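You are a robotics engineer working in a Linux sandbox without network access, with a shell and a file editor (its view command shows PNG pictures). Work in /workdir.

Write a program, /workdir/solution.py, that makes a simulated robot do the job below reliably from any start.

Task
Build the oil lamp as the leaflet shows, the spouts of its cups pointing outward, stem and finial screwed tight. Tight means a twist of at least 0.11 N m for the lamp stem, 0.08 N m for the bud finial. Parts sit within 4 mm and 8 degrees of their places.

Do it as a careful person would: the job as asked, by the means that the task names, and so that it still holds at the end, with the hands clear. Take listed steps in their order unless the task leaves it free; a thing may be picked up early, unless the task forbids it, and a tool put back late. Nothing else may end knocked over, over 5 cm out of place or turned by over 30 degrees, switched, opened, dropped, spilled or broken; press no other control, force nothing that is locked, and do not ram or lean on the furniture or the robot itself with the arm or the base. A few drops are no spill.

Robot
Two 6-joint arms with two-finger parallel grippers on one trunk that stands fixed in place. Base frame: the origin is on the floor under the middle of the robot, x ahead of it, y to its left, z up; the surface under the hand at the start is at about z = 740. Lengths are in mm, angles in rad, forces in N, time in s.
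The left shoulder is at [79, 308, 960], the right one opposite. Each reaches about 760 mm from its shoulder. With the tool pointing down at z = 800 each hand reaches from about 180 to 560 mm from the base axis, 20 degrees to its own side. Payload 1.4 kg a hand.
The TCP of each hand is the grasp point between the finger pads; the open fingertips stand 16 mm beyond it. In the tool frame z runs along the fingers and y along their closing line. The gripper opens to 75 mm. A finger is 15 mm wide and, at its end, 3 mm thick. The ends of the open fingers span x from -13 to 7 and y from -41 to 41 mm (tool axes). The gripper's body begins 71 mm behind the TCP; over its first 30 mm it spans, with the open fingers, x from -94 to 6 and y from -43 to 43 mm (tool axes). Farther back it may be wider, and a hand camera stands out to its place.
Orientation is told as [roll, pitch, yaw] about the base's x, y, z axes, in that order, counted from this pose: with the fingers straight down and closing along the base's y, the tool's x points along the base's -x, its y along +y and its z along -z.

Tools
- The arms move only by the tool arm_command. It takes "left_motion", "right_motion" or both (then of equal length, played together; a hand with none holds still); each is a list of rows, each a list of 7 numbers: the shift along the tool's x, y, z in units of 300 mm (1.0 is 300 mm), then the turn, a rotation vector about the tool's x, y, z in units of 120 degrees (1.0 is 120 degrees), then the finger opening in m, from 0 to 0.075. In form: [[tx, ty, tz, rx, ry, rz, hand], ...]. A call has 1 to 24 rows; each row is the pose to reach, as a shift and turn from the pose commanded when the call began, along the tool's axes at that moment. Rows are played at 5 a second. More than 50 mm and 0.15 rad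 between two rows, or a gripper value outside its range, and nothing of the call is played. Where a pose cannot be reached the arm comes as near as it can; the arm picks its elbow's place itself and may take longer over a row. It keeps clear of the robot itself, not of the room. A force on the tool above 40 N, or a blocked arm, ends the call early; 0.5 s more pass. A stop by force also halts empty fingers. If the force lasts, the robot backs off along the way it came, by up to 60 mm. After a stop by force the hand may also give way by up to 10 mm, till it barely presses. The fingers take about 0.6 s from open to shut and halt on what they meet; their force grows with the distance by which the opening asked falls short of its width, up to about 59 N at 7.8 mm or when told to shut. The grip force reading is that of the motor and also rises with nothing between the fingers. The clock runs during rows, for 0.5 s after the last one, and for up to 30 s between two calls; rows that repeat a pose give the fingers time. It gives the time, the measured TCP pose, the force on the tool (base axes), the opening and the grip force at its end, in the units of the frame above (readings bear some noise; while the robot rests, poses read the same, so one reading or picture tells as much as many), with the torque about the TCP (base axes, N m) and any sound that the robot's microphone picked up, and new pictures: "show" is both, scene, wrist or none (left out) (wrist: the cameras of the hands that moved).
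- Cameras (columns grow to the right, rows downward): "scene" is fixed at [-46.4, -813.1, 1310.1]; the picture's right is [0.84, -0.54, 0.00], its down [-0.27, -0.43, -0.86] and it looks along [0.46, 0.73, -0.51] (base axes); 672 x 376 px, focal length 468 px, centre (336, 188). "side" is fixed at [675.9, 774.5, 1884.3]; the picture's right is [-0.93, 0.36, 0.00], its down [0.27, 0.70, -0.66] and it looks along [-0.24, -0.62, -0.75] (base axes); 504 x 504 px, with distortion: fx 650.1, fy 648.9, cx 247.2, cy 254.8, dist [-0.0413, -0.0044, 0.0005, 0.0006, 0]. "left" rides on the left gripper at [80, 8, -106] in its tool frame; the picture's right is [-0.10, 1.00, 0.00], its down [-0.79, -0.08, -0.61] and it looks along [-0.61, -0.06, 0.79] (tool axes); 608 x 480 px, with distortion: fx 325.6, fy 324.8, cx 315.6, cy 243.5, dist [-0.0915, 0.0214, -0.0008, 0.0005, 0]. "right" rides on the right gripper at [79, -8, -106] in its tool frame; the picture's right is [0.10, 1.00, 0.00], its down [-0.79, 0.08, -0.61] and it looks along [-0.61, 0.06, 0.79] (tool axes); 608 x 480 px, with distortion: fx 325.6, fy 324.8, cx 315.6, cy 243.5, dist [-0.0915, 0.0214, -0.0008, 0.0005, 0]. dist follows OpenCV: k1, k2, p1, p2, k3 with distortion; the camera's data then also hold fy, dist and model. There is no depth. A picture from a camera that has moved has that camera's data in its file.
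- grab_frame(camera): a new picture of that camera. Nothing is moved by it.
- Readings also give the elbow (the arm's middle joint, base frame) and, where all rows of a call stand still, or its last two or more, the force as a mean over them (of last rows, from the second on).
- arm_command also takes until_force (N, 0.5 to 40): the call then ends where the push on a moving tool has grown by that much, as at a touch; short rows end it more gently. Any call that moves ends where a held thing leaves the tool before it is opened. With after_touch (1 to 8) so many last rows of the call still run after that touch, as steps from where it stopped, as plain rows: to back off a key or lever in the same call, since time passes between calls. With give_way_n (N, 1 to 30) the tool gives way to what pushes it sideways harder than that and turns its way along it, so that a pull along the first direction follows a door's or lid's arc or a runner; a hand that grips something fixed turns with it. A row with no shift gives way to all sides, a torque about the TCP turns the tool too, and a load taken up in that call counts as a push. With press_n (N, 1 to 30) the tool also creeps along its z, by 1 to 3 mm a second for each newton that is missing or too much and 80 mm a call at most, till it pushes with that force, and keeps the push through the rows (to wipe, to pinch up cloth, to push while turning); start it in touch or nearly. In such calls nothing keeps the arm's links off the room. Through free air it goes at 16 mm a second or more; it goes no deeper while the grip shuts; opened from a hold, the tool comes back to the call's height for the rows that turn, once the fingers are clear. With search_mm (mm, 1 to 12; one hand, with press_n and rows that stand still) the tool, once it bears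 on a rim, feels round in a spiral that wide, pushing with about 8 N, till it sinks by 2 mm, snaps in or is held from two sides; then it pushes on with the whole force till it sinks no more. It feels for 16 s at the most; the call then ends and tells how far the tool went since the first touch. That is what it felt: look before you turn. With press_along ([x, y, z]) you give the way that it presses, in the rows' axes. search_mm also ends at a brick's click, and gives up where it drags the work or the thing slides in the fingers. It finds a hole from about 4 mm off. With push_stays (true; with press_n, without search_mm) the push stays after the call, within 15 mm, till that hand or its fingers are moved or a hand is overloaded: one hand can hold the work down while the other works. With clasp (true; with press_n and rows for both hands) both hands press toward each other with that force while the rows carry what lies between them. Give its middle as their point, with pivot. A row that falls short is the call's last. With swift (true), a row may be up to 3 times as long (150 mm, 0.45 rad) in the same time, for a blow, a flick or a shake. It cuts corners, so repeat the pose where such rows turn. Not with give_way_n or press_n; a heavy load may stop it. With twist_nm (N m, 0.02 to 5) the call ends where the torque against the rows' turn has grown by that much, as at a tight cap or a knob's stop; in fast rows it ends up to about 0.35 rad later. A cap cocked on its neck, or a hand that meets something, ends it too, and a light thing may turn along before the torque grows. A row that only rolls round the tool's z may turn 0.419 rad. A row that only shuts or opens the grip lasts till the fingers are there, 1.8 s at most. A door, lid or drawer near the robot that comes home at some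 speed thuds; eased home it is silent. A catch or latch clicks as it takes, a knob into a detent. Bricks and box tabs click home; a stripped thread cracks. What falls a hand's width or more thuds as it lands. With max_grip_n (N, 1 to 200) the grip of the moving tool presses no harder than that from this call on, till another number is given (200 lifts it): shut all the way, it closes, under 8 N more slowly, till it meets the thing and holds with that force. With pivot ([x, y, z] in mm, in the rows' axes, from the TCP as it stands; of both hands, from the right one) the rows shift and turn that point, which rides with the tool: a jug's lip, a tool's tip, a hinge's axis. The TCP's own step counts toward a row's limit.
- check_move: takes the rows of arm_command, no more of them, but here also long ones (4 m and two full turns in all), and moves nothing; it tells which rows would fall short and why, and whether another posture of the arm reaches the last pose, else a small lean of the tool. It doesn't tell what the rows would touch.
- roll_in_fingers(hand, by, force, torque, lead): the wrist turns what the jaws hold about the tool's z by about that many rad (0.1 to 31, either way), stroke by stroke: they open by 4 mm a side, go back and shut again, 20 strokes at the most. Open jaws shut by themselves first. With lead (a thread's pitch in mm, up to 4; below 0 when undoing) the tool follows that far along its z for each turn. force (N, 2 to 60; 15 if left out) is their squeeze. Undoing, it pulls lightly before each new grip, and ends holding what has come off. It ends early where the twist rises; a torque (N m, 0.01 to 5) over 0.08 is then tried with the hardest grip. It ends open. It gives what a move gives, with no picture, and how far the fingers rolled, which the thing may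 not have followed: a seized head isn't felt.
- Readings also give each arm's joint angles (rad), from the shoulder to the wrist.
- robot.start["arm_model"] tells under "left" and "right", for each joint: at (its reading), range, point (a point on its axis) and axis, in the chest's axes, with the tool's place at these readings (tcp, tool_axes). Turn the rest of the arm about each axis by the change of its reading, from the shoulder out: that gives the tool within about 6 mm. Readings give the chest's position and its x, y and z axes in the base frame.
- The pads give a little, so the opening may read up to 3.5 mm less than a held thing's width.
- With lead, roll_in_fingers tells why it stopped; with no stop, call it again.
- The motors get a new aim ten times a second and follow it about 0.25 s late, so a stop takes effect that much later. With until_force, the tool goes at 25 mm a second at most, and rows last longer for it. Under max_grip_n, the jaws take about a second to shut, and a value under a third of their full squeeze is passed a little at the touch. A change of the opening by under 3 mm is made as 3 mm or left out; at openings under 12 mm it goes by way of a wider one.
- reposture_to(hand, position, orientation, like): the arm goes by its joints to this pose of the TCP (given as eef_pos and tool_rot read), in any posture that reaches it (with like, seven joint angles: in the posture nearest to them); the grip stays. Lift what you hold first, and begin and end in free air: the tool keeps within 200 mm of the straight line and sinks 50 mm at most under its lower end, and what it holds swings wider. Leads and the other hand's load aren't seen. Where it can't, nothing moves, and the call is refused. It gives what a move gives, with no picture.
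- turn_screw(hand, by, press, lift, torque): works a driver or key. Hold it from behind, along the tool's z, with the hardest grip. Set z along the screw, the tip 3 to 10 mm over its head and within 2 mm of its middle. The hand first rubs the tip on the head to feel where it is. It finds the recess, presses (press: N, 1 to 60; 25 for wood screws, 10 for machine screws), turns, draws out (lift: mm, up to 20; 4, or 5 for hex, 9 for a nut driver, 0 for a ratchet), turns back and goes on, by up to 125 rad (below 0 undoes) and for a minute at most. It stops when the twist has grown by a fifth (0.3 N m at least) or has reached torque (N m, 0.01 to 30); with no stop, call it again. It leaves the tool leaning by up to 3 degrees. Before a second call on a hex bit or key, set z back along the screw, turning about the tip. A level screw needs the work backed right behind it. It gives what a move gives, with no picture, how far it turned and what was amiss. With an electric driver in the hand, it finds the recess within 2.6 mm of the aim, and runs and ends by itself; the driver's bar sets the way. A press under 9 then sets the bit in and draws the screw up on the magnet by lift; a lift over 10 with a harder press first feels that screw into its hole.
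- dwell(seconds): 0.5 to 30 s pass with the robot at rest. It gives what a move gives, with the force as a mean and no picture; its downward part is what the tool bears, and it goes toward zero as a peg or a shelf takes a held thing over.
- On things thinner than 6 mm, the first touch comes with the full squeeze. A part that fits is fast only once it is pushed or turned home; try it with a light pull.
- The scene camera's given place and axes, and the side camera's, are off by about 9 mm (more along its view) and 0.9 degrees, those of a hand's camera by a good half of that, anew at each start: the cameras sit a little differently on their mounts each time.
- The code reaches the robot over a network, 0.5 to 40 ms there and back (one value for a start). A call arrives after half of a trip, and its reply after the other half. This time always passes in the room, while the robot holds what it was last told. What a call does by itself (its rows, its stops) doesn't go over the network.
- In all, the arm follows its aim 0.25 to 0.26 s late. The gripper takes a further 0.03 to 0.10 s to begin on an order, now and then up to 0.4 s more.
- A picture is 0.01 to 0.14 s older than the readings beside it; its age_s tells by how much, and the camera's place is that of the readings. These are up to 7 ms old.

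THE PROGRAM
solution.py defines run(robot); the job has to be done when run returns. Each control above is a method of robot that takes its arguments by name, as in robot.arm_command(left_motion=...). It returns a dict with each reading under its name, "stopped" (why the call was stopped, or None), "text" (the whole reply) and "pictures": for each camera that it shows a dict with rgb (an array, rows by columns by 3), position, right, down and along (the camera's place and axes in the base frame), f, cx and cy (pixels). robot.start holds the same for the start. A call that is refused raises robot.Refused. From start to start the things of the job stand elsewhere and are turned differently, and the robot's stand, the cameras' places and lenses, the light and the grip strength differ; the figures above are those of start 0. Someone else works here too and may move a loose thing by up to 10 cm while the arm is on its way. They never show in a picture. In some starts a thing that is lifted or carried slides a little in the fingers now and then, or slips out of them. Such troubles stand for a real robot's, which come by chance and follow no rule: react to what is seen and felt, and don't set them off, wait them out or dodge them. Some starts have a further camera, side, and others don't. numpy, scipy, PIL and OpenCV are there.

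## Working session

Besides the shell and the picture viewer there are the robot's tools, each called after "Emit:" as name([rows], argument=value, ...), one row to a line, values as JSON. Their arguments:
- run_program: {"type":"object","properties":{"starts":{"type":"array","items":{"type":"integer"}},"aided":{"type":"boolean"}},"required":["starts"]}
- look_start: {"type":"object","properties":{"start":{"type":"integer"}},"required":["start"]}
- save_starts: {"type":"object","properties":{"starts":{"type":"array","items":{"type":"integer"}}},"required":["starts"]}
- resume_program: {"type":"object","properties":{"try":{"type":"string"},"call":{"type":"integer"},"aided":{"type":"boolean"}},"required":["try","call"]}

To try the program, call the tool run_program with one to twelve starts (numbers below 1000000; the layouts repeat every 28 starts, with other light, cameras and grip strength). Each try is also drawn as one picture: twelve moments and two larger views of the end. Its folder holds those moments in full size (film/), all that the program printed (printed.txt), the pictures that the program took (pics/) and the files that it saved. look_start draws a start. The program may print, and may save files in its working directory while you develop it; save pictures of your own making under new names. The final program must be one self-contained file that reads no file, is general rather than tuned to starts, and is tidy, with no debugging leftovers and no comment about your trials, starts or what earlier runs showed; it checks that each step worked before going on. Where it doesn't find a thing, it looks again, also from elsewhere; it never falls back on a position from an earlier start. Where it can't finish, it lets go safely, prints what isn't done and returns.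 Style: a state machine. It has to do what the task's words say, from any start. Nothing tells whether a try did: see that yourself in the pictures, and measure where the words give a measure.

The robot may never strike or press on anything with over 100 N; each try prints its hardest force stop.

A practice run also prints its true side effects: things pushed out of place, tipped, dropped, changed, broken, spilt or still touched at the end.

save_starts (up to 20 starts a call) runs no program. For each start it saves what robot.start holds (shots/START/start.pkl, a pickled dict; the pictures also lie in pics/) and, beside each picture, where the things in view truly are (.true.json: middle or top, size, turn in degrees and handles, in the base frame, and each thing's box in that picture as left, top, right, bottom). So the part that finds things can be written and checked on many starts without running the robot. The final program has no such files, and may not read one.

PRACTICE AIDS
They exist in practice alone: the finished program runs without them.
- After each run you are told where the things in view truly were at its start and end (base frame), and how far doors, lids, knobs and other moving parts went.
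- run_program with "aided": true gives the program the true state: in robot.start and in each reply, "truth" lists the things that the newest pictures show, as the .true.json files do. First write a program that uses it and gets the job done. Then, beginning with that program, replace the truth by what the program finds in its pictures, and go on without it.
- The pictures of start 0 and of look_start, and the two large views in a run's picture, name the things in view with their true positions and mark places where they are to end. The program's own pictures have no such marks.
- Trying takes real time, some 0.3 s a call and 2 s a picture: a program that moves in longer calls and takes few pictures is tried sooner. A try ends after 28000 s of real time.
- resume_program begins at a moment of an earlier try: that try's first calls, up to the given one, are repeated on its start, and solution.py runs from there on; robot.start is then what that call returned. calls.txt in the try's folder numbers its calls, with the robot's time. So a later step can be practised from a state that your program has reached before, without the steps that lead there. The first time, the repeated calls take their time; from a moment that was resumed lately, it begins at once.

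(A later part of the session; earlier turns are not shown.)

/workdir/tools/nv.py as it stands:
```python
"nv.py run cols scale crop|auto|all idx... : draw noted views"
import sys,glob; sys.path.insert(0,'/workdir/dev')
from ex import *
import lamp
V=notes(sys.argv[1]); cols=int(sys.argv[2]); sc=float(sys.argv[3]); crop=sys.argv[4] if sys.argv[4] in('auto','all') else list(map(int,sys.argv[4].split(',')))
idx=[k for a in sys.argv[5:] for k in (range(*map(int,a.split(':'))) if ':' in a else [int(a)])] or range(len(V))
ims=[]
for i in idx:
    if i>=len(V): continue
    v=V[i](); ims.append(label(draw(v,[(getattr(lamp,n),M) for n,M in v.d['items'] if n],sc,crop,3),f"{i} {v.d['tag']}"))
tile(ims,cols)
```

```bash
cd /workdir; cat src/60_handling*
```

```text
# ---------------------------------------------------------------------------------------------
# Picking up and setting down
# ---------------------------------------------------------------------------------------------

PLAY = 14.0
DETOUR = 2.0
HEADROOM = 65.0


class Grasp(namedtuple("Grasp", "cost hand part pose width skew", defaults=[0])):
    """A hand's way to take a part: the tool's pose in the part's frame, the part's width there, and how askew it is."""

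    @property
    def opening(self):
        return self.width + PLAY + 30 * self.skew


class Handling(Looking):
    """Takes parts up, and lays them elsewhere till a hand can hold them as their fitting needs."""

    def __init__(self, robot):
        super().__init__(robot)
        self.vain_looks, self.rest_spots = [], []

    def neighbours(self, part):
        """Shapes that may hide some of a loose or held part."""
        return self.bench.shapes(part, *(other for other in self.bench.loose if norm(other.middle - part.middle) > 110))

    def examine(self, view, part):
        """Looks closely at a loose part, which may have been mistaken or moved; gives what lies there."""
        others = self.bench.shapes(part)
        found = self.judge(view, part.kind, part.pose, others, 6)
        note("examine", view, [(part.kind.shape, found.pose)], part.kind.name, found.merit, step_of(inv(part.pose) @ found.pose))  #DEV
        self.bench.loose.remove(part)
        found = self.retilt(view, found, others)
        if found.merit < (SEEN if part.kind is ARMS else PLAIN):
            unknown = view.materials.hidden | grown(view.silhouette(others), 3)
            expected = view.silhouette([(part.kind.shape, part.pose)])
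            metal = grown(grown(view.materials.metal & ~unknown, -1), 1) & grown(expected, 50)
            pieces = [blob for blob in blobs(metal, 60) if (blob & expected).any()]
            other = pieces and self.recognise(view, np.any(pieces, 0), unknown, others, True)
            if other: note("anew", view, [(other.kind.shape, other.pose)], other.kind.name, other.merit, other.middle, lean_of(other.pose) / DEG)  #DEV
            if other and other.merit > found.merit + 0.04:
                found = other
        change = inv(part.pose) @ found.pose
        agrees = found.kind is part.kind and norm(found.middle - part.middle) < 9 and lean_of(change) < 9 * DEG
        if found.merit < SEEN - 0.1 * agrees:
            raise Interrupted(f"the {part.kind.name} is not where it was")
        self.enlist(found)
        return found

    def refind(self, view, part):
        """Corrects the pose of a part that is about to be gripped."""
        if part not in self.bench.loose:
            return self.see_lamp(view, 3)
        modes = upright_freedom(part.pose, part.kind.shape.centre, 1.5, [0.015, 0.015, 0.03])
        found = fit(view, part.kind.shape, part.pose, modes, self.neighbours(part), 2)
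        note("refind", view, [(part.kind.shape, found.pose)], part.kind.name, found.score, found.count, step_of(inv(part.pose) @ found.pose))  #DEV
        if found.score < min(SEEN - 0.05, 0.7 * part.merit) - 0.03 * min(len(self.vain_looks) - 1, 4):
            raise Interrupted(f"the {part.kind.name} is not where it was")
        part.pose = found.pose

    def tool_for(self, grasp, back=0):
        return self.bench.pose_of(grasp.part) @ grasp.pose @ shift(0, 0, -back)

    def approach(self, grasp):
        """Brings the open fingers to just before a part, and gives the view from there."""
        grasp.hand.asked = min(grasp.opening + 12, OPEN)
        self.travel(grasp.hand, self.tool_for(grasp, 42), hold=2)
        return grasp.hand.look()

    def close_on(self, grasp):
        hand = grasp.hand
        hand.asked = min(grasp.opening, OPEN)
        hand.line(self.tool_for(grasp, 18), 12, hold=2)
        self.refind(hand.look(), grasp.part)
        hand.line(self.tool_for(grasp, 8), 5)
        loose_arm = grasp.part.kind is ARMS and grasp.part in self.bench.loose
        sunk = np.clip(self.bench.grounding(grasp.part)[2, 3], 0, 3.5) if loose_arm else 0
        hand.line(self.tool_for(grasp, sunk - 1.2), 4, touching=True)
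        note("at grasp", None, [], step_of(inv(self.tool_for(grasp)) @ hand.tool), hand.reading("contact_force"))  #DEV
        if norm((hand.tool - self.tool_for(grasp))[:3, 3]) > (14 if grasp.part in self.bench.loose else 7):
            hand.synced = False
            raise Interrupted(f"something keeps the fingers from the {grasp.part.kind.name}")
        self.shut(grasp)

    def shut(self, grasp):
        opening = grasp.hand.grip(0)
        note("grip", None, [], opening)  #DEV
        if not grasp.width - 5 - 15 * grasp.skew < opening < grasp.opening - 5:
            raise Interrupted(f"the fingers missed the {grasp.part.kind.name}")

    def lift(self, grasp):
        """Takes up what the fingers have closed on, and looks how it sits in them."""
        hand, part = grasp.hand, grasp.part
        held = inv(hand.tool) @ part.pose
        hand.part, hand.width, hand.held = part, grasp.width, shift(0, -apply(held, grasp.pose[:3, 3])[1], 0) @ held
        self.bench.loose.remove(part)
        hand.line(shift(0, 0, max(32, part.kind.depth + 8)) @ hand.tool, 8, hold=2)
        self.check_grip(hand)
        self.see_held(hand.look())

    def see_held(self, view):
        """Finds how the part sits in the fingers, even if it has slid or pivoted, or they have squared it to themselves."""
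        hand = view.hand
        part, shape = hand.part, hand.part.kind.shape
        part.pose, pad = view.tool @ hand.held, inv(hand.held) @ shift(0, 0, 8)
        others, axis = self.neighbours(part), hand.held[:3, 2]
        found = fit(view, shape, part.pose, freedom([1.5, 0.7, 1.5], [0.02, 0.04, 0.03], pad), others, 2)
        squarings = np.outer([0.5, 1] * bool(abs(axis[1]) > 0.15), np.arcsin(axis[1]) * unit(np.cross(Y, axis)))
        fits = [fit(view, shape, view.tool @ held, freedom([4, 1, 4], [0.04, 0.2, 0.06], inv(held) @ shift(0, 0, 8)), others, 3)
                for held in turn(np.r_[np.outer([0, -0.25, 0.25], Y), squarings], 9 * Z) @ hand.held]
        merits = [each.score * min(each.count / max(found.count, 1), 1) ** 0.3 for each in fits]
        wide = fits[np.argmax(merits)]  #DEV
        found = fits[np.argmax(merits)] if max(merits) > found.score + 0.04 else found
        note("held", view, [(shape, found.pose)], found.score, wide.score, found.count, step_of(inv(part.pose @ pad) @ found.pose @ pad))  #DEV
        hand.held, hand.match = inv(view.tool) @ found.pose, found.score

    def let_go(self, hand):
        """Opens the fingers and draws them back, as far as the arm can."""
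        hand.part = None
        hand.grip(max(hand.asked, hand.reading("opening") + PLAY + 2))
        hand.sync()
        way = hand.tool @ shift(np.outer(np.arange(0, 43, 6), -Z))
        hand.line(way[np.cumprod(hand.joints_for(way[1:])[1] > 0).sum()], 10, hold=2)

    def taking(self, hand, part, tools, openings, obstacles):
        """Cost of taking up a part at these tool poses; those that have failed before cost more."""
        eyes = (tools @ shift(0, 0, -30) @ hand.mount())[..., :3, 3]
        return (effort(hand, self.bench.grounding(part) @ tools, openings, obstacles) + blindness(eyes, part.middle, obstacles)
                + sum(norm(eyes - eye) < 50 for eye in self.vain_looks))

    def pick_efforts(self, part, obstacles):
        """Cost of each hand, hold and roll for taking up a part."""
        kind = part.kind
        tools, openings = part.pose @ kind.grasps, kind.widths[:, None] + PLAY
        return np.array([self.taking(hand, part, tools, openings, obstacles) for hand in self.hands]) + kind.roll_costs

    def skew_grasps(self, part, fitting):
        """Each hand's best makeshift grasp for laying a part elsewhere: askew across it, or by its ends if it is short."""
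        kind, obstacles = part.kind, self.bench.obstacles(part)
        for hand in self.hands if kind.waist else []:
            poses = (inv(part.pose) @ shift(apply(part.pose, kind.waist * Z)) @ SLANTS).reshape(-1, 4, 4)
            endwise = (abs(poses[:, 2, 1]) > 0.97) & (kind is FINIALS)
            skews = np.where(endwise, norm(poses[:, :2, 1]), abs(poses[:, 2, 1]))
            widths = np.where(endwise, np.ptp(kind.shape.points[:, 2]), kind.widths[0])
            costs = self.taking(hand, part, part.pose @ poses, widths + PLAY + 5 * np.round(6 * skews), obstacles)
            costs += np.where(skews < 0.75, 8 * skews ** 2 + endwise * (3 + 20 * skews ** 2), np.inf)
            best = costs.argmin()
            yield Grasp(costs[best] + 1 + DETOUR + fitting.min(), hand, part, poses[best], widths[best], skews[best])

    def fitting_efforts(self, kind, bench):
        """Cost of each hand, hold and roll for bringing a part to the best of the free seats."""
        seats = np.array([bench.seat_pose(kind, seat) for seat in bench.free_seats(kind)])
        tools, obstacles = seats[:, None, None] @ kind.grasps, bench.obstacles()
        costs = np.array([effort(hand, tools, kind.widths[:, None] + PLAY, obstacles, HEADROOM).min(0)
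                          for hand in self.hands])
        return (costs.min(-1, keepdims=True) if kind.round else costs) + kind.hold_costs[:, None]

    def best_grasp(self, parts, costs):
        """The cheapest of the grasps whose costs are given for each part, hand, hold and roll."""
        which, side, hold, roll = np.unravel_index(costs.argmin(), costs.shape)
        kind = parts[which].kind
        return Grasp(costs.min(), self.hands[side], parts[which], kind.grasps[hold, roll], kind.widths[hold])

    def free_spots(self, kind, obstacles):
        """Places on the board with room for a part."""
        size = norm(kind.shape.points[:, :2] - kind.shape.centre[:2]).max()
        spots = apply(self.bench.board, np.mgrid[-150:151:10, -360:361:10, :1].reshape(3, -1).T)
        spots = spots[self.bench.on_board(spots, max(size + 8, 30)) & (norm(spots - self.bench.site) > 125 + size)]
        room = obstacles.tree.query(spots + 12 * Z)[0] - size
        return thinned(spots[np.argsort(-room)[:(room > 16).sum()]], 50)

    def crowding(self, kind, poses, obstacles):
        """Cost of resting poses that leave little room round the part."""
        points = apply(poses, kind.balls[::2, :3])
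        room = obstacles.tree.query(points, distance_upper_bound=40)[0].min(-1)
        fits = (room > 14) & self.bench.on_board(points, 6).all(-1)
        return np.where(fits, 0.3 * (1 - np.minimum(room, 40) / 40), np.inf)

    def roadmap(self, part, fitting):
        """Values of resting poses and of holds, given what each hand and hold costs in fitting the part.

        Gives the poses (spot, rest, direction), the cost that is left from each, and the cost that is
        left for each hand and hold where the part is set down at least once more.
        """
        kind, obstacles = part.kind, self.bench.obstacles(part, later=True)
        rests = kind.rests[:1] if kind is CUPS else kind.rests
        poses = kind.resting(DIRECTIONS[None] @ rests[:, None], self.free_spots(kind, obstacles)[:, None, None])
        costs = np.stack([effort(hand, poses[..., None, :, :] @ kind.holds, kind.widths + PLAY, obstacles)
                          for hand in self.hands], -2)
        if kind is not ARMS:
            costs[:, 0] = costs[:, 0].min(1, keepdims=True)
        crowding = self.crowding(kind, poses, obstacles)
        onward = np.full(fitting.shape, np.inf)
        for _ in range(4):
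            left = crowding + (costs + np.minimum(fitting, onward)).min((-1, -2))
            onward = DETOUR + (costs + left[..., None, None]).min((0, 1, 2), initial=np.inf)
        return poses, left, onward

    def best_rest(self, hand, fitting):
        """The resting pose for the held part that serves best for what is still to be done with it."""
        part, kind, obstacles = hand.part, hand.part.kind, self.bench.obstacles(later=True)

        def bother(poses):
            tools = poses @ inv(hand.held)
            return (effort(hand, tools, hand.width + PLAY, obstacles) + self.crowding(kind, poses, obstacles)
                    + norm(tools[..., :3, 3] - hand.tool[:3, 3]) / 2000
                    + sum(0.7 * (norm(poses[..., :3, 3] - spot) < 70) for spot in self.rest_spots))

        poses, left, onward = self.roadmap(part, fitting)
        spots = apply(poses, kind.shape.centre)[..., None, :] * [1, 1, 0] + BOARD * Z
        rolls = np.zeros(1) if kind is ARMS else np.array([0.5, -0.5]) * np.pi - heading(inv(hand.held)[:3, 1])
        poses = kind.resting(frame(poses[..., None, :3, :3]) @ spin(rolls), spots)
        costs = bother(poses) + np.minimum(left, 20)[..., None]
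        choices = list(zip(costs.ravel(), poses.reshape(-1, 4, 4)))
        if costs.min(initial=np.inf) > 6:
            as_held = kind.resting(DIRECTIONS[:, None] @ frame((hand.tool @ hand.held)[:3, :3]), spots[:, 0, 0, 0])
            for poses, costs in zip(as_held, bother(as_held)):
                for k in np.argsort(costs)[:min(4, np.isfinite(costs).sum())]:
                    left = self.pick_efforts(Part(kind, poses[k]), obstacles) + np.minimum(fitting, onward)[..., None]
                    choices.append((costs[k] + min(left.min(), 20) + 2, poses[k]))
        cost, pose = min(choices, key=lambda choice: choice[0], default=(np.inf, None))
        if not np.isfinite(cost):
            raise Interrupted(f"no room to set the {kind.name} down")
        note("set down", None, [], kind.name, hand.name, pose[:3, 3], lean_of(pose) / DEG, cost, len(spots))  #DEV
        return pose

    def set_down(self, hand, fitting):
        part, pose = hand.part, self.best_rest(hand, fitting)
        self.rest_spots.append(pose[:3, 3])
        self.travel(hand, shift(0, 0, 28) @ pose @ inv(hand.held))
        self.see_held(hand.look())
        hand.line(shift(0, 0, -5) @ pose @ inv(hand.held), 5, hold=2, touching=True)
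        self.check_grip(hand)
        part.pose = hand.tool @ hand.held
        note("down", None, [], step_of(inv(pose) @ part.pose), hand.reading("contact_force"))  #DEV
        self.bench.loose.append(part)
        self.let_go(hand)
        self.examine(hand.look(), part)
```

```bash
cd /workdir; cat src/80_states*
```

```text
# ---------------------------------------------------------------------------------------------
# The job
# ---------------------------------------------------------------------------------------------

HARD = 3.0
PATIENCE = 24


class Builder(Fitting):
    """The state machine. Each state is a method that does its step, checks it, and gives the next state."""

    def __init__(self, robot):
        super().__init__(robot)
        self.troubles = (Interrupted, robot.Refused, ValueError, IndexError, cv2.error)
        self.grasp = self.fitting = self.angle = self.lost_at = None
        self.direct = self.cleared = False
        self.best_progress = self.attempts = self.refits = self.turns = 0

    def run(self):
        state = self.survey
        while state:
            note("STATE", None, [], state.__name__)  #DEV
            try:
                state = state()
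            except self.troubles as trouble:
                print(f"{state.__name__}: {trouble}")
                if not isinstance(trouble, Interrupted): print(__import__("traceback").format_exc())  #DEV
                self.attempts += 2
                state = self.recover
            if state and self.attempts > PATIENCE:
                state = self.give_up

    @property
    def holder(self):
        return next((hand for hand in self.hands if hand.part), None)

    def slack_screw(self):
        return next((part for part in self.bench.fitted if part.kind.thread and not part.tight), None)

    def next_kind(self):
        return next((kind for kind in LEAFLET_ORDER if self.bench.free_seats(kind)), None)

    def all_picks(self, parts, bench):
        return np.array([self.pick_efforts(part, bench.obstacles(part)) for part in parts])

    def lamp_turns(self):
        """The angles by which the lamp may be turned, the least first, each with its cost."""
        steps = range(-18, 0) if self.bench.fitted_of(STEMS) else [*range(-10, 0), *range(1, 11)]
        return [(step * 18 * DEG, 0.8 + 0.1 * abs(step) + 0.4 * self.turns) for step in sorted(steps, key=abs)]

    def way_to_uncover(self, parts, cost):
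        """Whether turning the lamp, or drawing it away, would free one of these parts; sets the angle and the site."""
        bench = self.bench
        away = min(((bench.lamp.middle - part.middle) * [1, 1, 0] for part in parts), key=norm)
        if norm(away) > 170 or self.attempts < 2:
            return False
        then, self.angle = min((self.all_picks(parts, bench.turned(angle)).min() + bother, angle)
                               for angle, bother in self.lamp_turns()[:8])
        note("uncover", None, [], cost, then, self.angle / DEG, away)  #DEV
        if then > 2 * HARD:
            sites = bench.lamp.pose[:3, 3] + 25 * toward(heading(away) + np.array([0, 45, -45, 80, -80]) * DEG)
            bench.site = sites[bench.on_board(sites, 55).argmax()]
        return then < cost or not np.isfinite(cost)

    def choose_site(self):
        """Chooses where to build: where the lamp stands, unless a place nearby is much easier to reach."""
        bench = self.bench
        here = standing(place_of(bench.lamp.pose))[:3, 3]
        spots = apply(bench.board, np.mgrid[-90:91:10, -300:61:10, :1].reshape(3, -1).T)
        spots = np.r_[[here], spots[norm(spots - (bench.board @ RACK_SEATS[0])[:3, 3]) > 150]]
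        near, far = np.sort([norm((spots - hand.shoulder)[:, :2]) for hand in self.hands], 0)
        racker = min(self.hands, key=lambda hand: norm((bench.board @ RACK[1])[:3, 3] - hand.shoulder))
        costs = (np.maximum(norm((spots - racker.shoulder)[:, :2]) - 390, 0) / 100) ** 2 + (np.maximum(near - 400, 0) / 100) ** 2
        costs += (np.clip(far - 430, 0, 150) / 150) ** 2 + (np.maximum(330 - spots[:, 0], 0) / 30) ** 2
        costs += norm(spots - here) / 350 + 1.0 * (norm(spots - here) > 0)
        costs += sum(0.4 * (norm((spots - part.middle)[:, :2]) < 135) for part in bench.loose if part.kind is not ARMS)
        bench.site = spots[costs.argmin() if not bench.fitted else 0]
        note("site", None, [], here, bench.site, costs[0], costs.min())  #DEV

    # States

    def survey(self):
        """Finds the base, calibrates both arms on it, and maps the bench."""
        first = self.find_lamp()
        self.places = self.places or [place_of(self.bench.lamp.pose)]
        for hand in sorted(self.hands, key=lambda hand: hand is not first):
            self.calibrate_hand(hand, 7)
        if not any(hand.calibrated for hand in self.hands):
            raise Interrupted("the base shows too badly to calibrate an arm on it")
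        self.map_furniture()
        self.explore()
        self.choose_site()
        return self.choose

    def search(self):
        """Looks for the parts whose places are not known."""
        self.explore(self.lost_at)
        self.lost_at = None
        lacking = [kind.name for kind in LEAFLET_ORDER if self.missing(kind) > 0]
        if lacking:
            print("not found:", ", ".join(lacking))
            self.attempts += 6
        return self.choose

    def choose(self):
        """Decides what the leaflet asks for next, and how to go about it."""
        progress = len(self.bench.fitted) + sum(part.tight for part in self.bench.fitted)
        self.attempts += 1
        if progress > self.best_progress:
            self.best_progress, self.attempts, self.turns = progress, 0, 0
            self.vain_looks, self.rest_spots = [], []
        kind = self.next_kind()
        if self.slack_screw():
            return self.tighten
        if not kind:
            return self.inspect
        if not self.loose_of(kind) or self.lost_at is not None:
            return self.search
        return self.plan if self.cleared else self.clear

    def clear(self):
        """Picks out a part that might roll off the board, or could hardly be taken from under the lamp's arms later."""
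        bench = self.bench
        for part in sorted(bench.loose, key=lambda part: (not bench.may_roll_off(part), norm(part.middle - bench.site))):
            if bench.may_roll_off(part) or part.kind is not ARMS and norm(part.middle - bench.site) < 240:
                now, later = (self.pick_efforts(part, bench.obstacles(part, later=later)) for later in (False, True))
                if bench.may_roll_off(part) and self.attempts < 6 or later.min() > now.min() + 1:
                    self.fitting = self.fitting_efforts(part.kind, bench).min(-1).clip(max=20)
                    onward = self.roadmap(part, self.fitting)[2].clip(max=40)
                    grasps = [self.best_grasp([part], (now + onward[..., None])[None]), *self.skew_grasps(part, self.fitting)]
                    self.grasp, self.direct = min(grasps, key=lambda grasp: grasp.cost), False
                    note("clear", None, [], part.kind.name, part.middle, now.min(), later.min(), self.grasp.cost)  #DEV
                    if np.isfinite(self.grasp.cost):
                        self.attempts -= 1
                        return self.pick
        self.cleared, self.angle = True, 0
        return self.turn if norm(bench.site - bench.lamp.pose[:3, 3]) > 30 else self.choose

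    def plan(self):
        """Picks a part and a grasp, and weighs turning the lamp or laying the part elsewhere first."""
        kind, bench = self.next_kind(), self.bench
        parts = self.loose_of(kind)
        picks, fitting = self.all_picks(parts, bench), self.fitting_efforts(kind, bench)
        if picks.min() > HARD and self.way_to_uncover(parts, picks.min()):
            return self.turn
        self.grasp, self.direct, self.angle = self.best_grasp(parts, picks + fitting), True, 0
        cost, best_fitting = self.grasp.cost, fitting
        for angle, bother in self.lamp_turns() if kind.count > 1 and np.isfinite(picks.min()) else []:
            if cost > bother + kind.hold_costs.min() + 0.3:
                fitted = self.fitting_efforts(kind, bench.turned(angle)) + bother
                best_fitting = np.minimum(best_fitting, fitted)
                if (picks + fitted).min() < cost:
                    cost, self.angle = (picks + fitted).min(), angle
        self.fitting = best_fitting.min(-1)
        if cost > DETOUR + self.fitting.min() + 0.5:
            onward = self.roadmap(parts[picks.min((1, 2, 3)).argmin()], self.fitting)[2]
            detour = self.best_grasp(parts, picks + onward[..., None])
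            if detour.cost < cost:
                cost, self.grasp, self.direct, self.angle = detour.cost, detour, False, 0
        for part in parts if cost > HARD else []:
            for skew in self.skew_grasps(part, self.fitting):
                if skew.cost < cost:
                    cost, self.grasp, self.direct, self.angle = skew.cost, skew, False, 0
        note("plan", None, [], kind.name, self.grasp.part.middle, self.grasp.hand.name, self.direct, self.angle / DEG, cost, picks.min(), fitting.min(), self.grasp.skew)  #DEV
        if not np.isfinite(cost):
            self.lost_at = parts[0].middle
            bench.loose.remove(parts[0])
            raise Interrupted(f"no hand can take the {kind.name} as it lies")
        return self.turn if self.angle else self.pick

    def turn(self):
        self.turns += bool(self.angle)
        self.move_lamp(self.angle)
        return self.choose

    def pick(self):
        """Looks at the part from close by, and takes it if it lies as planned."""
        grasp = self.grasp
        self.lost_at, planned = grasp.part.middle, self.tool_for(grasp)
        self.vain_looks.append((self.tool_for(grasp, 30) @ grasp.hand.mount())[:3, 3])
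        part = self.examine(self.approach(grasp), grasp.part)
        if part.kind.round or part.kind is CUPS and not self.direct and self.attempts > 4:
            grasp = grasp._replace(pose=spin(heading((inv(part.pose) @ grasp.part.pose)[:3, 0])) @ grasp.pose)
        tools = np.array([planned, part.pose @ grasp.pose])
        self.lost_at, change = None, step_of(inv(tools[0]) @ tools[1])
        grounded = np.array([self.bench.grounding(grasp.part), self.bench.grounding(part)]) @ tools
        before, now = effort(grasp.hand, grounded, grasp.opening, self.bench.obstacles(part))
        moved = norm(change[:3]) > 16 or norm(change[3:]) > 12 * DEG
        if part.kind is not grasp.part.kind or moved or now > before + 2.5 and self.attempts < 6:
            note("replan", None, [], change, before, now)  #DEV
            self.vain_looks.pop()
            self.attempts += 0.5
            return self.choose
        grasp = grasp._replace(part=part)
        self.close_on(grasp)
        self.lift(grasp)
        self.vain_looks.pop()
        self.refits = 0
        return self.mount if self.direct else self.lay_down

    def lay_down(self):
        self.direct = False
        self.set_down(self.holder, self.fitting)
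        return self.choose

    def mount(self):
        """Puts the held part in its seat."""
        hand = self.holder
        part = hand.part
        cost, seat, roll = self.best_seat(hand)
        note("seat", None, [], part.kind.name, hand.name, seat, cost, roll / DEG, lean_of(self.over(hand, seat, 0, roll) @ DOWN) / DEG)  #DEV
        self.refits += 1
        if not np.isfinite(cost) or self.refits > 2:
            return self.lay_down
        self.insert(hand, seat, roll)
        self.seated(part, seat)
        self.leave(hand, part)
        return self.choose

    def tighten(self):
        self.screw(self.slack_screw())
        return self.choose

    def inspect(self):
        """Looks the finished lamp over, and takes the hands away."""
        self.check_lamp(min(self.hands, key=lambda hand: hand in self.away))
        for hand in self.hands:
            self.park(hand)
        print("The lamp is built.")

    def recover(self):
        """Gets the working hand clear, and looks again at the lamp."""
        hand = self.holder or min(self.hands, key=lambda hand: hand in self.away)
        self.withdraw(hand)
        if self.bench.site is None:
            return self.survey
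        self.check_lamp(hand)
        if hand.part:
            return self.mount if self.direct else self.lay_down
        return self.choose

    def give_up(self):
        """Puts down what is held, takes the hands away and tells what is not done."""
        for hand in sorted(self.hands, key=lambda hand: not hand.part):
            with contextlib.suppress(*self.troubles):
                self.withdraw(hand)
                if hand.part:
                    self.set_down(hand, self.fitting)
            with contextlib.suppress(*self.troubles):
                self.park(hand)
        undone = [f"{len(self.bench.free_seats(kind))} x {kind.name} not fitted"
                  for kind in LEAFLET_ORDER if self.bench.free_seats(kind)]
        undone += [f"{part.kind.name} not tight" for part in [self.slack_screw()] if part]
        print("Not done:", "; ".join(undone) or "the last look at the lamp")
        self.attempts = 0

    # Recovery

    def withdraw(self, hand):
        """Backs a hand off from whatever it was doing, and notices if it has lost its part."""
        if hand.part and hand.grip(0) < 0.5 * hand.width:
            print(f"the {hand.part.kind.name} has fallen")
            self.lost_at, hand.part = hand.tool[:3, 3], None
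        with contextlib.suppress(Interrupted):
            if hand.part:
                hand.sync()
                hand.line(shift(0, 0, hand.part.kind.depth + 10) @ hand.tool, 6, touching=True)
            elif self.bench.obstacles().clearance(hand.tool, hand_balls(hand)) < 15:
                self.let_go(hand)

    def check_lamp(self, hand):
        """Finds the lamp anew, and makes sure from two sides that the parts on it are in their seats."""
        bench, views = self.bench, []
        for yaws in ((-45, -25, 0), (45, 25)):
            tools = self.outlooks(hand, apply(bench.lamp.pose, 90 * Z), (220, 260, 300, 350), yaws, (0, 12, 24, 36), 930)
            if len(tools):
                distance = norm((tools @ hand.mount())[:, :3, 3] - bench.lamp.middle)
                views.append(self.look_from(hand, tools[np.argmin(hand.strain(tools) + distance / 200)]))
                try:
                    self.see_lamp(views[-1], 6, (0, -12, 12, -72, 72, -144, 144))
                except Interrupted:
                    self.find_lamp(hand)
                    self.choose_site()
                    self.cleared, views = False, []
        kind = self.next_kind()
        if views and kind and (kind.count > 1 or self.missing(kind) > 0):
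            self.find_seated(kind, views)
        last = bench.fitted[-1].kind if bench.fitted else None
        for part in [part for part in bench.fitted if part.kind in (last, CUPS) and not part.tight]:
            if views and not self.sits(part, views):
                self.lost_at = bench.pose_of(part)[:3, 3]
                self.unseat(views[-1], part)


def run(robot):
    Builder(robot).run()
```

```bash
cd /workdir; ls runs | tail -10; grep -n "" runs/049_start215/out.txt | sed -n '/held#154/,+14p' | cut -c1-220; grep -n "" runs/049_start215/out.txt | grep -B14 "held#154" | cut -c1-220
```

```text
048_start187
048_start191
049_start196
049_start201
049_start208
049_start215
049_start216
049_start217
049_start222
049_start223
431:79s held#154 0.41 0.41 458 [ 0.93 -0.22 -0.13][-0.6 -0.44 -0.08]
432:79s STATE lay_down
433:80s set down arm right [ 515.32 -121.08  765.3 ] 10.00 2.57 14
434:lay_down: stopped in row 5 (right hand): the held thing left the tool; the commanded pose is now the measured one
435:80s STATE recover
436:the arm has fallen
437:80s     moving [-1.03 0.51 -0.49][-0.11 -0.  -0.12]
438:81s lamp#155 0.47 922 [ 1.6 -1.24 -0.31][ 0.02 -0.12 -0.11]
439:81s     moving [-0.82 0.04 -0.46][-0.02 0.14 -0.24]
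440:82s lamp#156 0.50 973 [ 0.74 0.68 -0.61][-0.11 0.01 0.25]
441:83s fitted#157 arm 2 0.12 151 [-0.12 0.96 0.15][-0.07 -0.92 1.01]
442:83s fitted#158 arm 4 0.43 154 [0.19 0.02 0.07][0.15 2.  0.26]
443:83s fitted#159 arm 0 0.44 124 [-0.23 -0.71 0.2 ][-0.31 2.07 -0.3 ]
444:83s fitted#160 arm 3 0.54 212 [0.15 0.43 0.07][ 0.95 0.78 -0.06]
445:83s fitted#161 arm 1 0.54 191 [ 0.03 -0.15 -0.16][-0.78 1.35 0.1 ]
417:77s rack#149 0.44 [ 0.67 0.26 -0.41][ 1.55 -0.17 0.11]
418:77s explored#150 right 163.57 1479.30 0 [0, 0, 0, 0, 0, 0]
419:77s STATE choose
420:77s STATE plan
421:78s plan arm [ 700.01 -159.71  778.28] right False 0.00 4.88 0.21 2.50 0
422:78s STATE pick
423:78s     moving [-1.12 0.24 -0.66][-0.05 0.07 -0.07]
424:78s examine#151 arm 0.41 [3.06 2.72 2.12][ 1.76 -0.07 -1.01]
425:78s retilt#152 arm 0.41 0.39 [ 703.84 -160.48  780.42] 3.92 -109.68
426:78s     moving [-1.26 -0.2 -0.38][ 0.05 -0.05 -0.06]
427:78s refind#153 arm 0.40 288 [-0.42 -0.11 0.64][0.23 0.14 0.01]
428:78s at grasp [-2.19 0.93 1.28][ 0.13 -0.37 0.07] [-8.8, -1.6, 0.6]
429:78s grip 20.60
430:78s     moving [-1.45 0.17 -0.66][ 0.01 0.03 -0.05]
431:79s held#154 0.41 0.41 458 [ 0.93 -0.22 -0.13][-0.6 -0.44 -0.08]
```

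```bash
cd /workdir; cat src/27_kinds*; python tools/nv.py 049_start215 2 1.0 0,0,608,400 152 153 154 155
```

```text
DOWN = np.diag([-1.0, 1.0, -1.0, 1.0])
ROLLS = np.arange(-180, 180, 15) * DEG
BRASS_WEIGHT = 8.3e-5


def standing(place):
    """Pose of the base on the board, from its place (x, y, turn)."""
    return shift(place * [1, 1, 0] + BOARD * Z) @ spin(place[..., 2])


def place_of(pose):
    return np.r_[apply(pose, 70 * Z)[:2], heading(pose[:3, 0])]


def hold(point, pitch, beyond):
    """Tool pose in a part's frame, leaning toward -x, with the fingertips so far beyond the point.

    The camera is on the tool's lower side where the pitch (in degrees) is above 0, else on its upper side.
    """
    return shift(point) @ spin(np.pi * (pitch < 0)) @ turn(-pitch * DEG * Y) @ DOWN @ shift(1.5, 0, beyond - 16)


def holds_above(point, width, drop, pitches):
    """Holds whose lowest fingertip corner stays that far under the point: (pose, width, cost in fitting)."""
    return [(hold(point, p, min(drop, (drop - 6.3 * abs(np.sin(p * DEG))) / np.cos(p * DEG))), width, (p / 25) ** 2)
            for p in pitches]


def holds_across(point, width, pitches):
    """Holds on a part that lies on its side.

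    The steeper ones serve only to lay it elsewhere. A camera on the upper side looks along the part and sees it badly.
    """
    return [(hold(point, side * p, 6.5), width, cost if p < 50 else np.inf)
            for p in pitches for side, cost in ((1, 1.5), (-1, 7))]


def pan_holds():
    """Holds across an arm's pan, for an arm that lies on its side or stands far off."""
    slants = [(90, side * p) for p in (32, 39, 46, 62, 78, 100) for side in (1, -1)] + [(30, 51), (30, 56)]
    return [(shift(PEG_AT, 0, 4.6) @ spin(way * azimuth * DEG) @ hold((0, 0, 0), p, 7), 22, 2.5 if abs(p) < 50 else np.inf)
            for azimuth, p in slants for way in (1, -1)]


def tipped(*leans):
    return turn(np.multiply.outer(leans, Y) * DEG)


class Kind:
    """A kind of part: its seats on the lamp, how it may lie, and the holds that the fingers can take on it.

    From the mouth of its seat the part's tip sinks by depth, of which thread is screwed; below home it is in.
    Rests are the turns in which it can be set down, and falls those in which it may be found besides.
    Rolls are the turns of a hold round the part's axis, with their costs; without them the part is round.
    The waist is the height of a place on the axis that can be gripped from any side while the part lies.
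    """

    def __init__(self, name, shape, holds, seats=(), depth=0, thread=0, tip=(0, 0, 0), rests=(), falls=(), rolls=None,
                 waist=None):
        self.name, self.shape, self.waist = name, shape, waist
        self.seats, self.rests, self.falls = (np.reshape(poses, (-1, 4, 4)) for poses in (seats, rests, falls))
        self.count, self.depth, self.thread, self.tip = len(self.seats), depth, thread, np.array(tip, float)
        self.home = min(thread + 3, (thread + depth) / 2)
        self.holds, self.widths, self.hold_costs = map(np.array, zip(*holds))
        self.round = rolls is None
        self.rolls, self.roll_costs = (ROLLS, 0 * ROLLS) if self.round else map(np.array, rolls)
        self.grasps = spin(self.rolls)[None] @ self.holds[:, None]
        self.balls = np.insert(thinned(shape.skin, 10), 3, 4, axis=1)
        self.weight = abs(np.linalg.det(shape.points[shape.faces]).sum()) / 6 * BRASS_WEIGHT

    def tip_offset(self, pose):
        """How far the tip is from its place, for a pose in the seat's frame."""
        return apply(pose, self.tip) - self.tip

    def resting(self, turns, spots):
        """Poses with these turns in which the part's middle is over the spots and it touches their level."""
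        lowest = (turns[..., 2, :3] @ self.shape.points.T).min(-1)
        middle = apply(turns, self.shape.centre)
        return shift(spots - middle * [1, 1, 0] - lowest[..., None] * Z) @ turns


PITCHES, STEEP, ACROSS = (0, 5, 10, 15, 20, 25, 30, 38), (0, 8, 16, 24, 32, 42), (40, 44, 48, 70, 90, 110, 122)
BASES = Kind("base", BASE, holds_above((0, 0, 70), 60, 8, PITCHES + (46,)))
ARMS = Kind("arm", ARM, holds_above((5.5, 0, 6), 8.2, 4.5, PITCHES + (46,)) + pan_holds(),
            spin(SLOTS) @ shift(SLOT_RADIUS, 0, HUB_TOP), 15.4, tip=(0, 0, -15.5),
            rests=[*tipped(-2.5) @ turn(np.outer([1, -1], X) * 78.5 * DEG), *tipped(-10)], rolls=([0.0], [0.0]))
COLLARS = Kind("collar", COLLAR, holds_above((0, 0, 14), 25, 7.5, PITCHES + (-15, -30, 46)), shift(0, 0, 86.8), 26.2,
               rests=tipped(0), falls=tipped(180))
STEMS = Kind("stem", STEM, holds_above((0, 0, 29), 23.6, 10, STEEP) + holds_across((0, 0, 29), 23.6, ACROSS),
             shift(0, 0, 102.8), 10.2, 4, rests=tipped(0, 92.7), waist=29)
CUPS = Kind("cup", CUP,
            holds_above((0, 0, 24), 42, 11, PITCHES + (-15, -30, -38)) + holds_across((0, 0, 23), 42, (48, 65, 90)),
            ARMS.seats @ ON_PEG, 8.6, rests=tipped(0, 62),
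            falls=[*tipped(62) @ spin(np.array([-45, 45, -100, 100, 180]) * DEG), *tipped(180)],
            rolls=(ROLLS, 0.3 * np.sin(ROLLS) ** 2 + 8 * np.sin(ROLLS) ** 8), waist=21)
DISHES = Kind("dish", DISH, holds_above((0, 0, 18), 18.3, 11, PITCHES + (-15, -30, 46)), shift(0, 0, 160), 32.8,
              rests=tipped(0), falls=tipped(165))
FINIALS = Kind("finial", FINIAL, holds_above((0, 0, 17), 22, 13, STEEP) + holds_across((0, 0, 21), 22, ACROSS),
               shift(0, 0, 184), 8.6, 5.5, rests=tipped(0, 90), waist=21)
LEANS = np.array([spin(k * 2 * np.pi / count) @ tipped(lean)[0]
                  for lean, count in ((0, 1), (22, 6), (45, 10), (68, 12)) for k in range(count)])
SLANTS = spin(ROLLS)[:, None] @ np.array([hold((0, 0, 0), p, 6.5) for p in (-43, -36, -25, 0, 25, 36, 43, 46, 48)])
LEAFLET_ORDER = (ARMS, COLLARS, STEMS, CUPS, DISHES, FINIALS)


@functools.lru_cache(64)
def gripper_balls(opening):
    """Balls (x, y, z, radius) that fill the gripper, its camera and the wrist."""
    balls = []
    for z in (14, 8, 1, -8, -19, -32, -47, -58):
        _, front, back, thick, relief = (np.interp(z, FINGER[:, 0], column) for column in FINGER.T)
        radius = max(thick / 2, 2)
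        count = int((front - back) / (2 * radius + 4)) + 1
        for x, r in np.linspace([front - radius, radius], [back + min(radius, 4), min(radius, 4)], count + 1):
            balls += [(x, side * (opening / 2 + relief + r), z, r) for side in (1, -1)]
    balls += [(x, y, -87, 20) for x in (-76, -44, -12) for y in (-36, 0, 36)]
    balls += [(-44, 0, -125, 36), (-44, 0, -180, 38), (-44, 0, -235, 50), (15, 0, -120, 14), (48, 0, -120, 14),
              (87, 0, -116, 21)]
    return np.array(balls)
```

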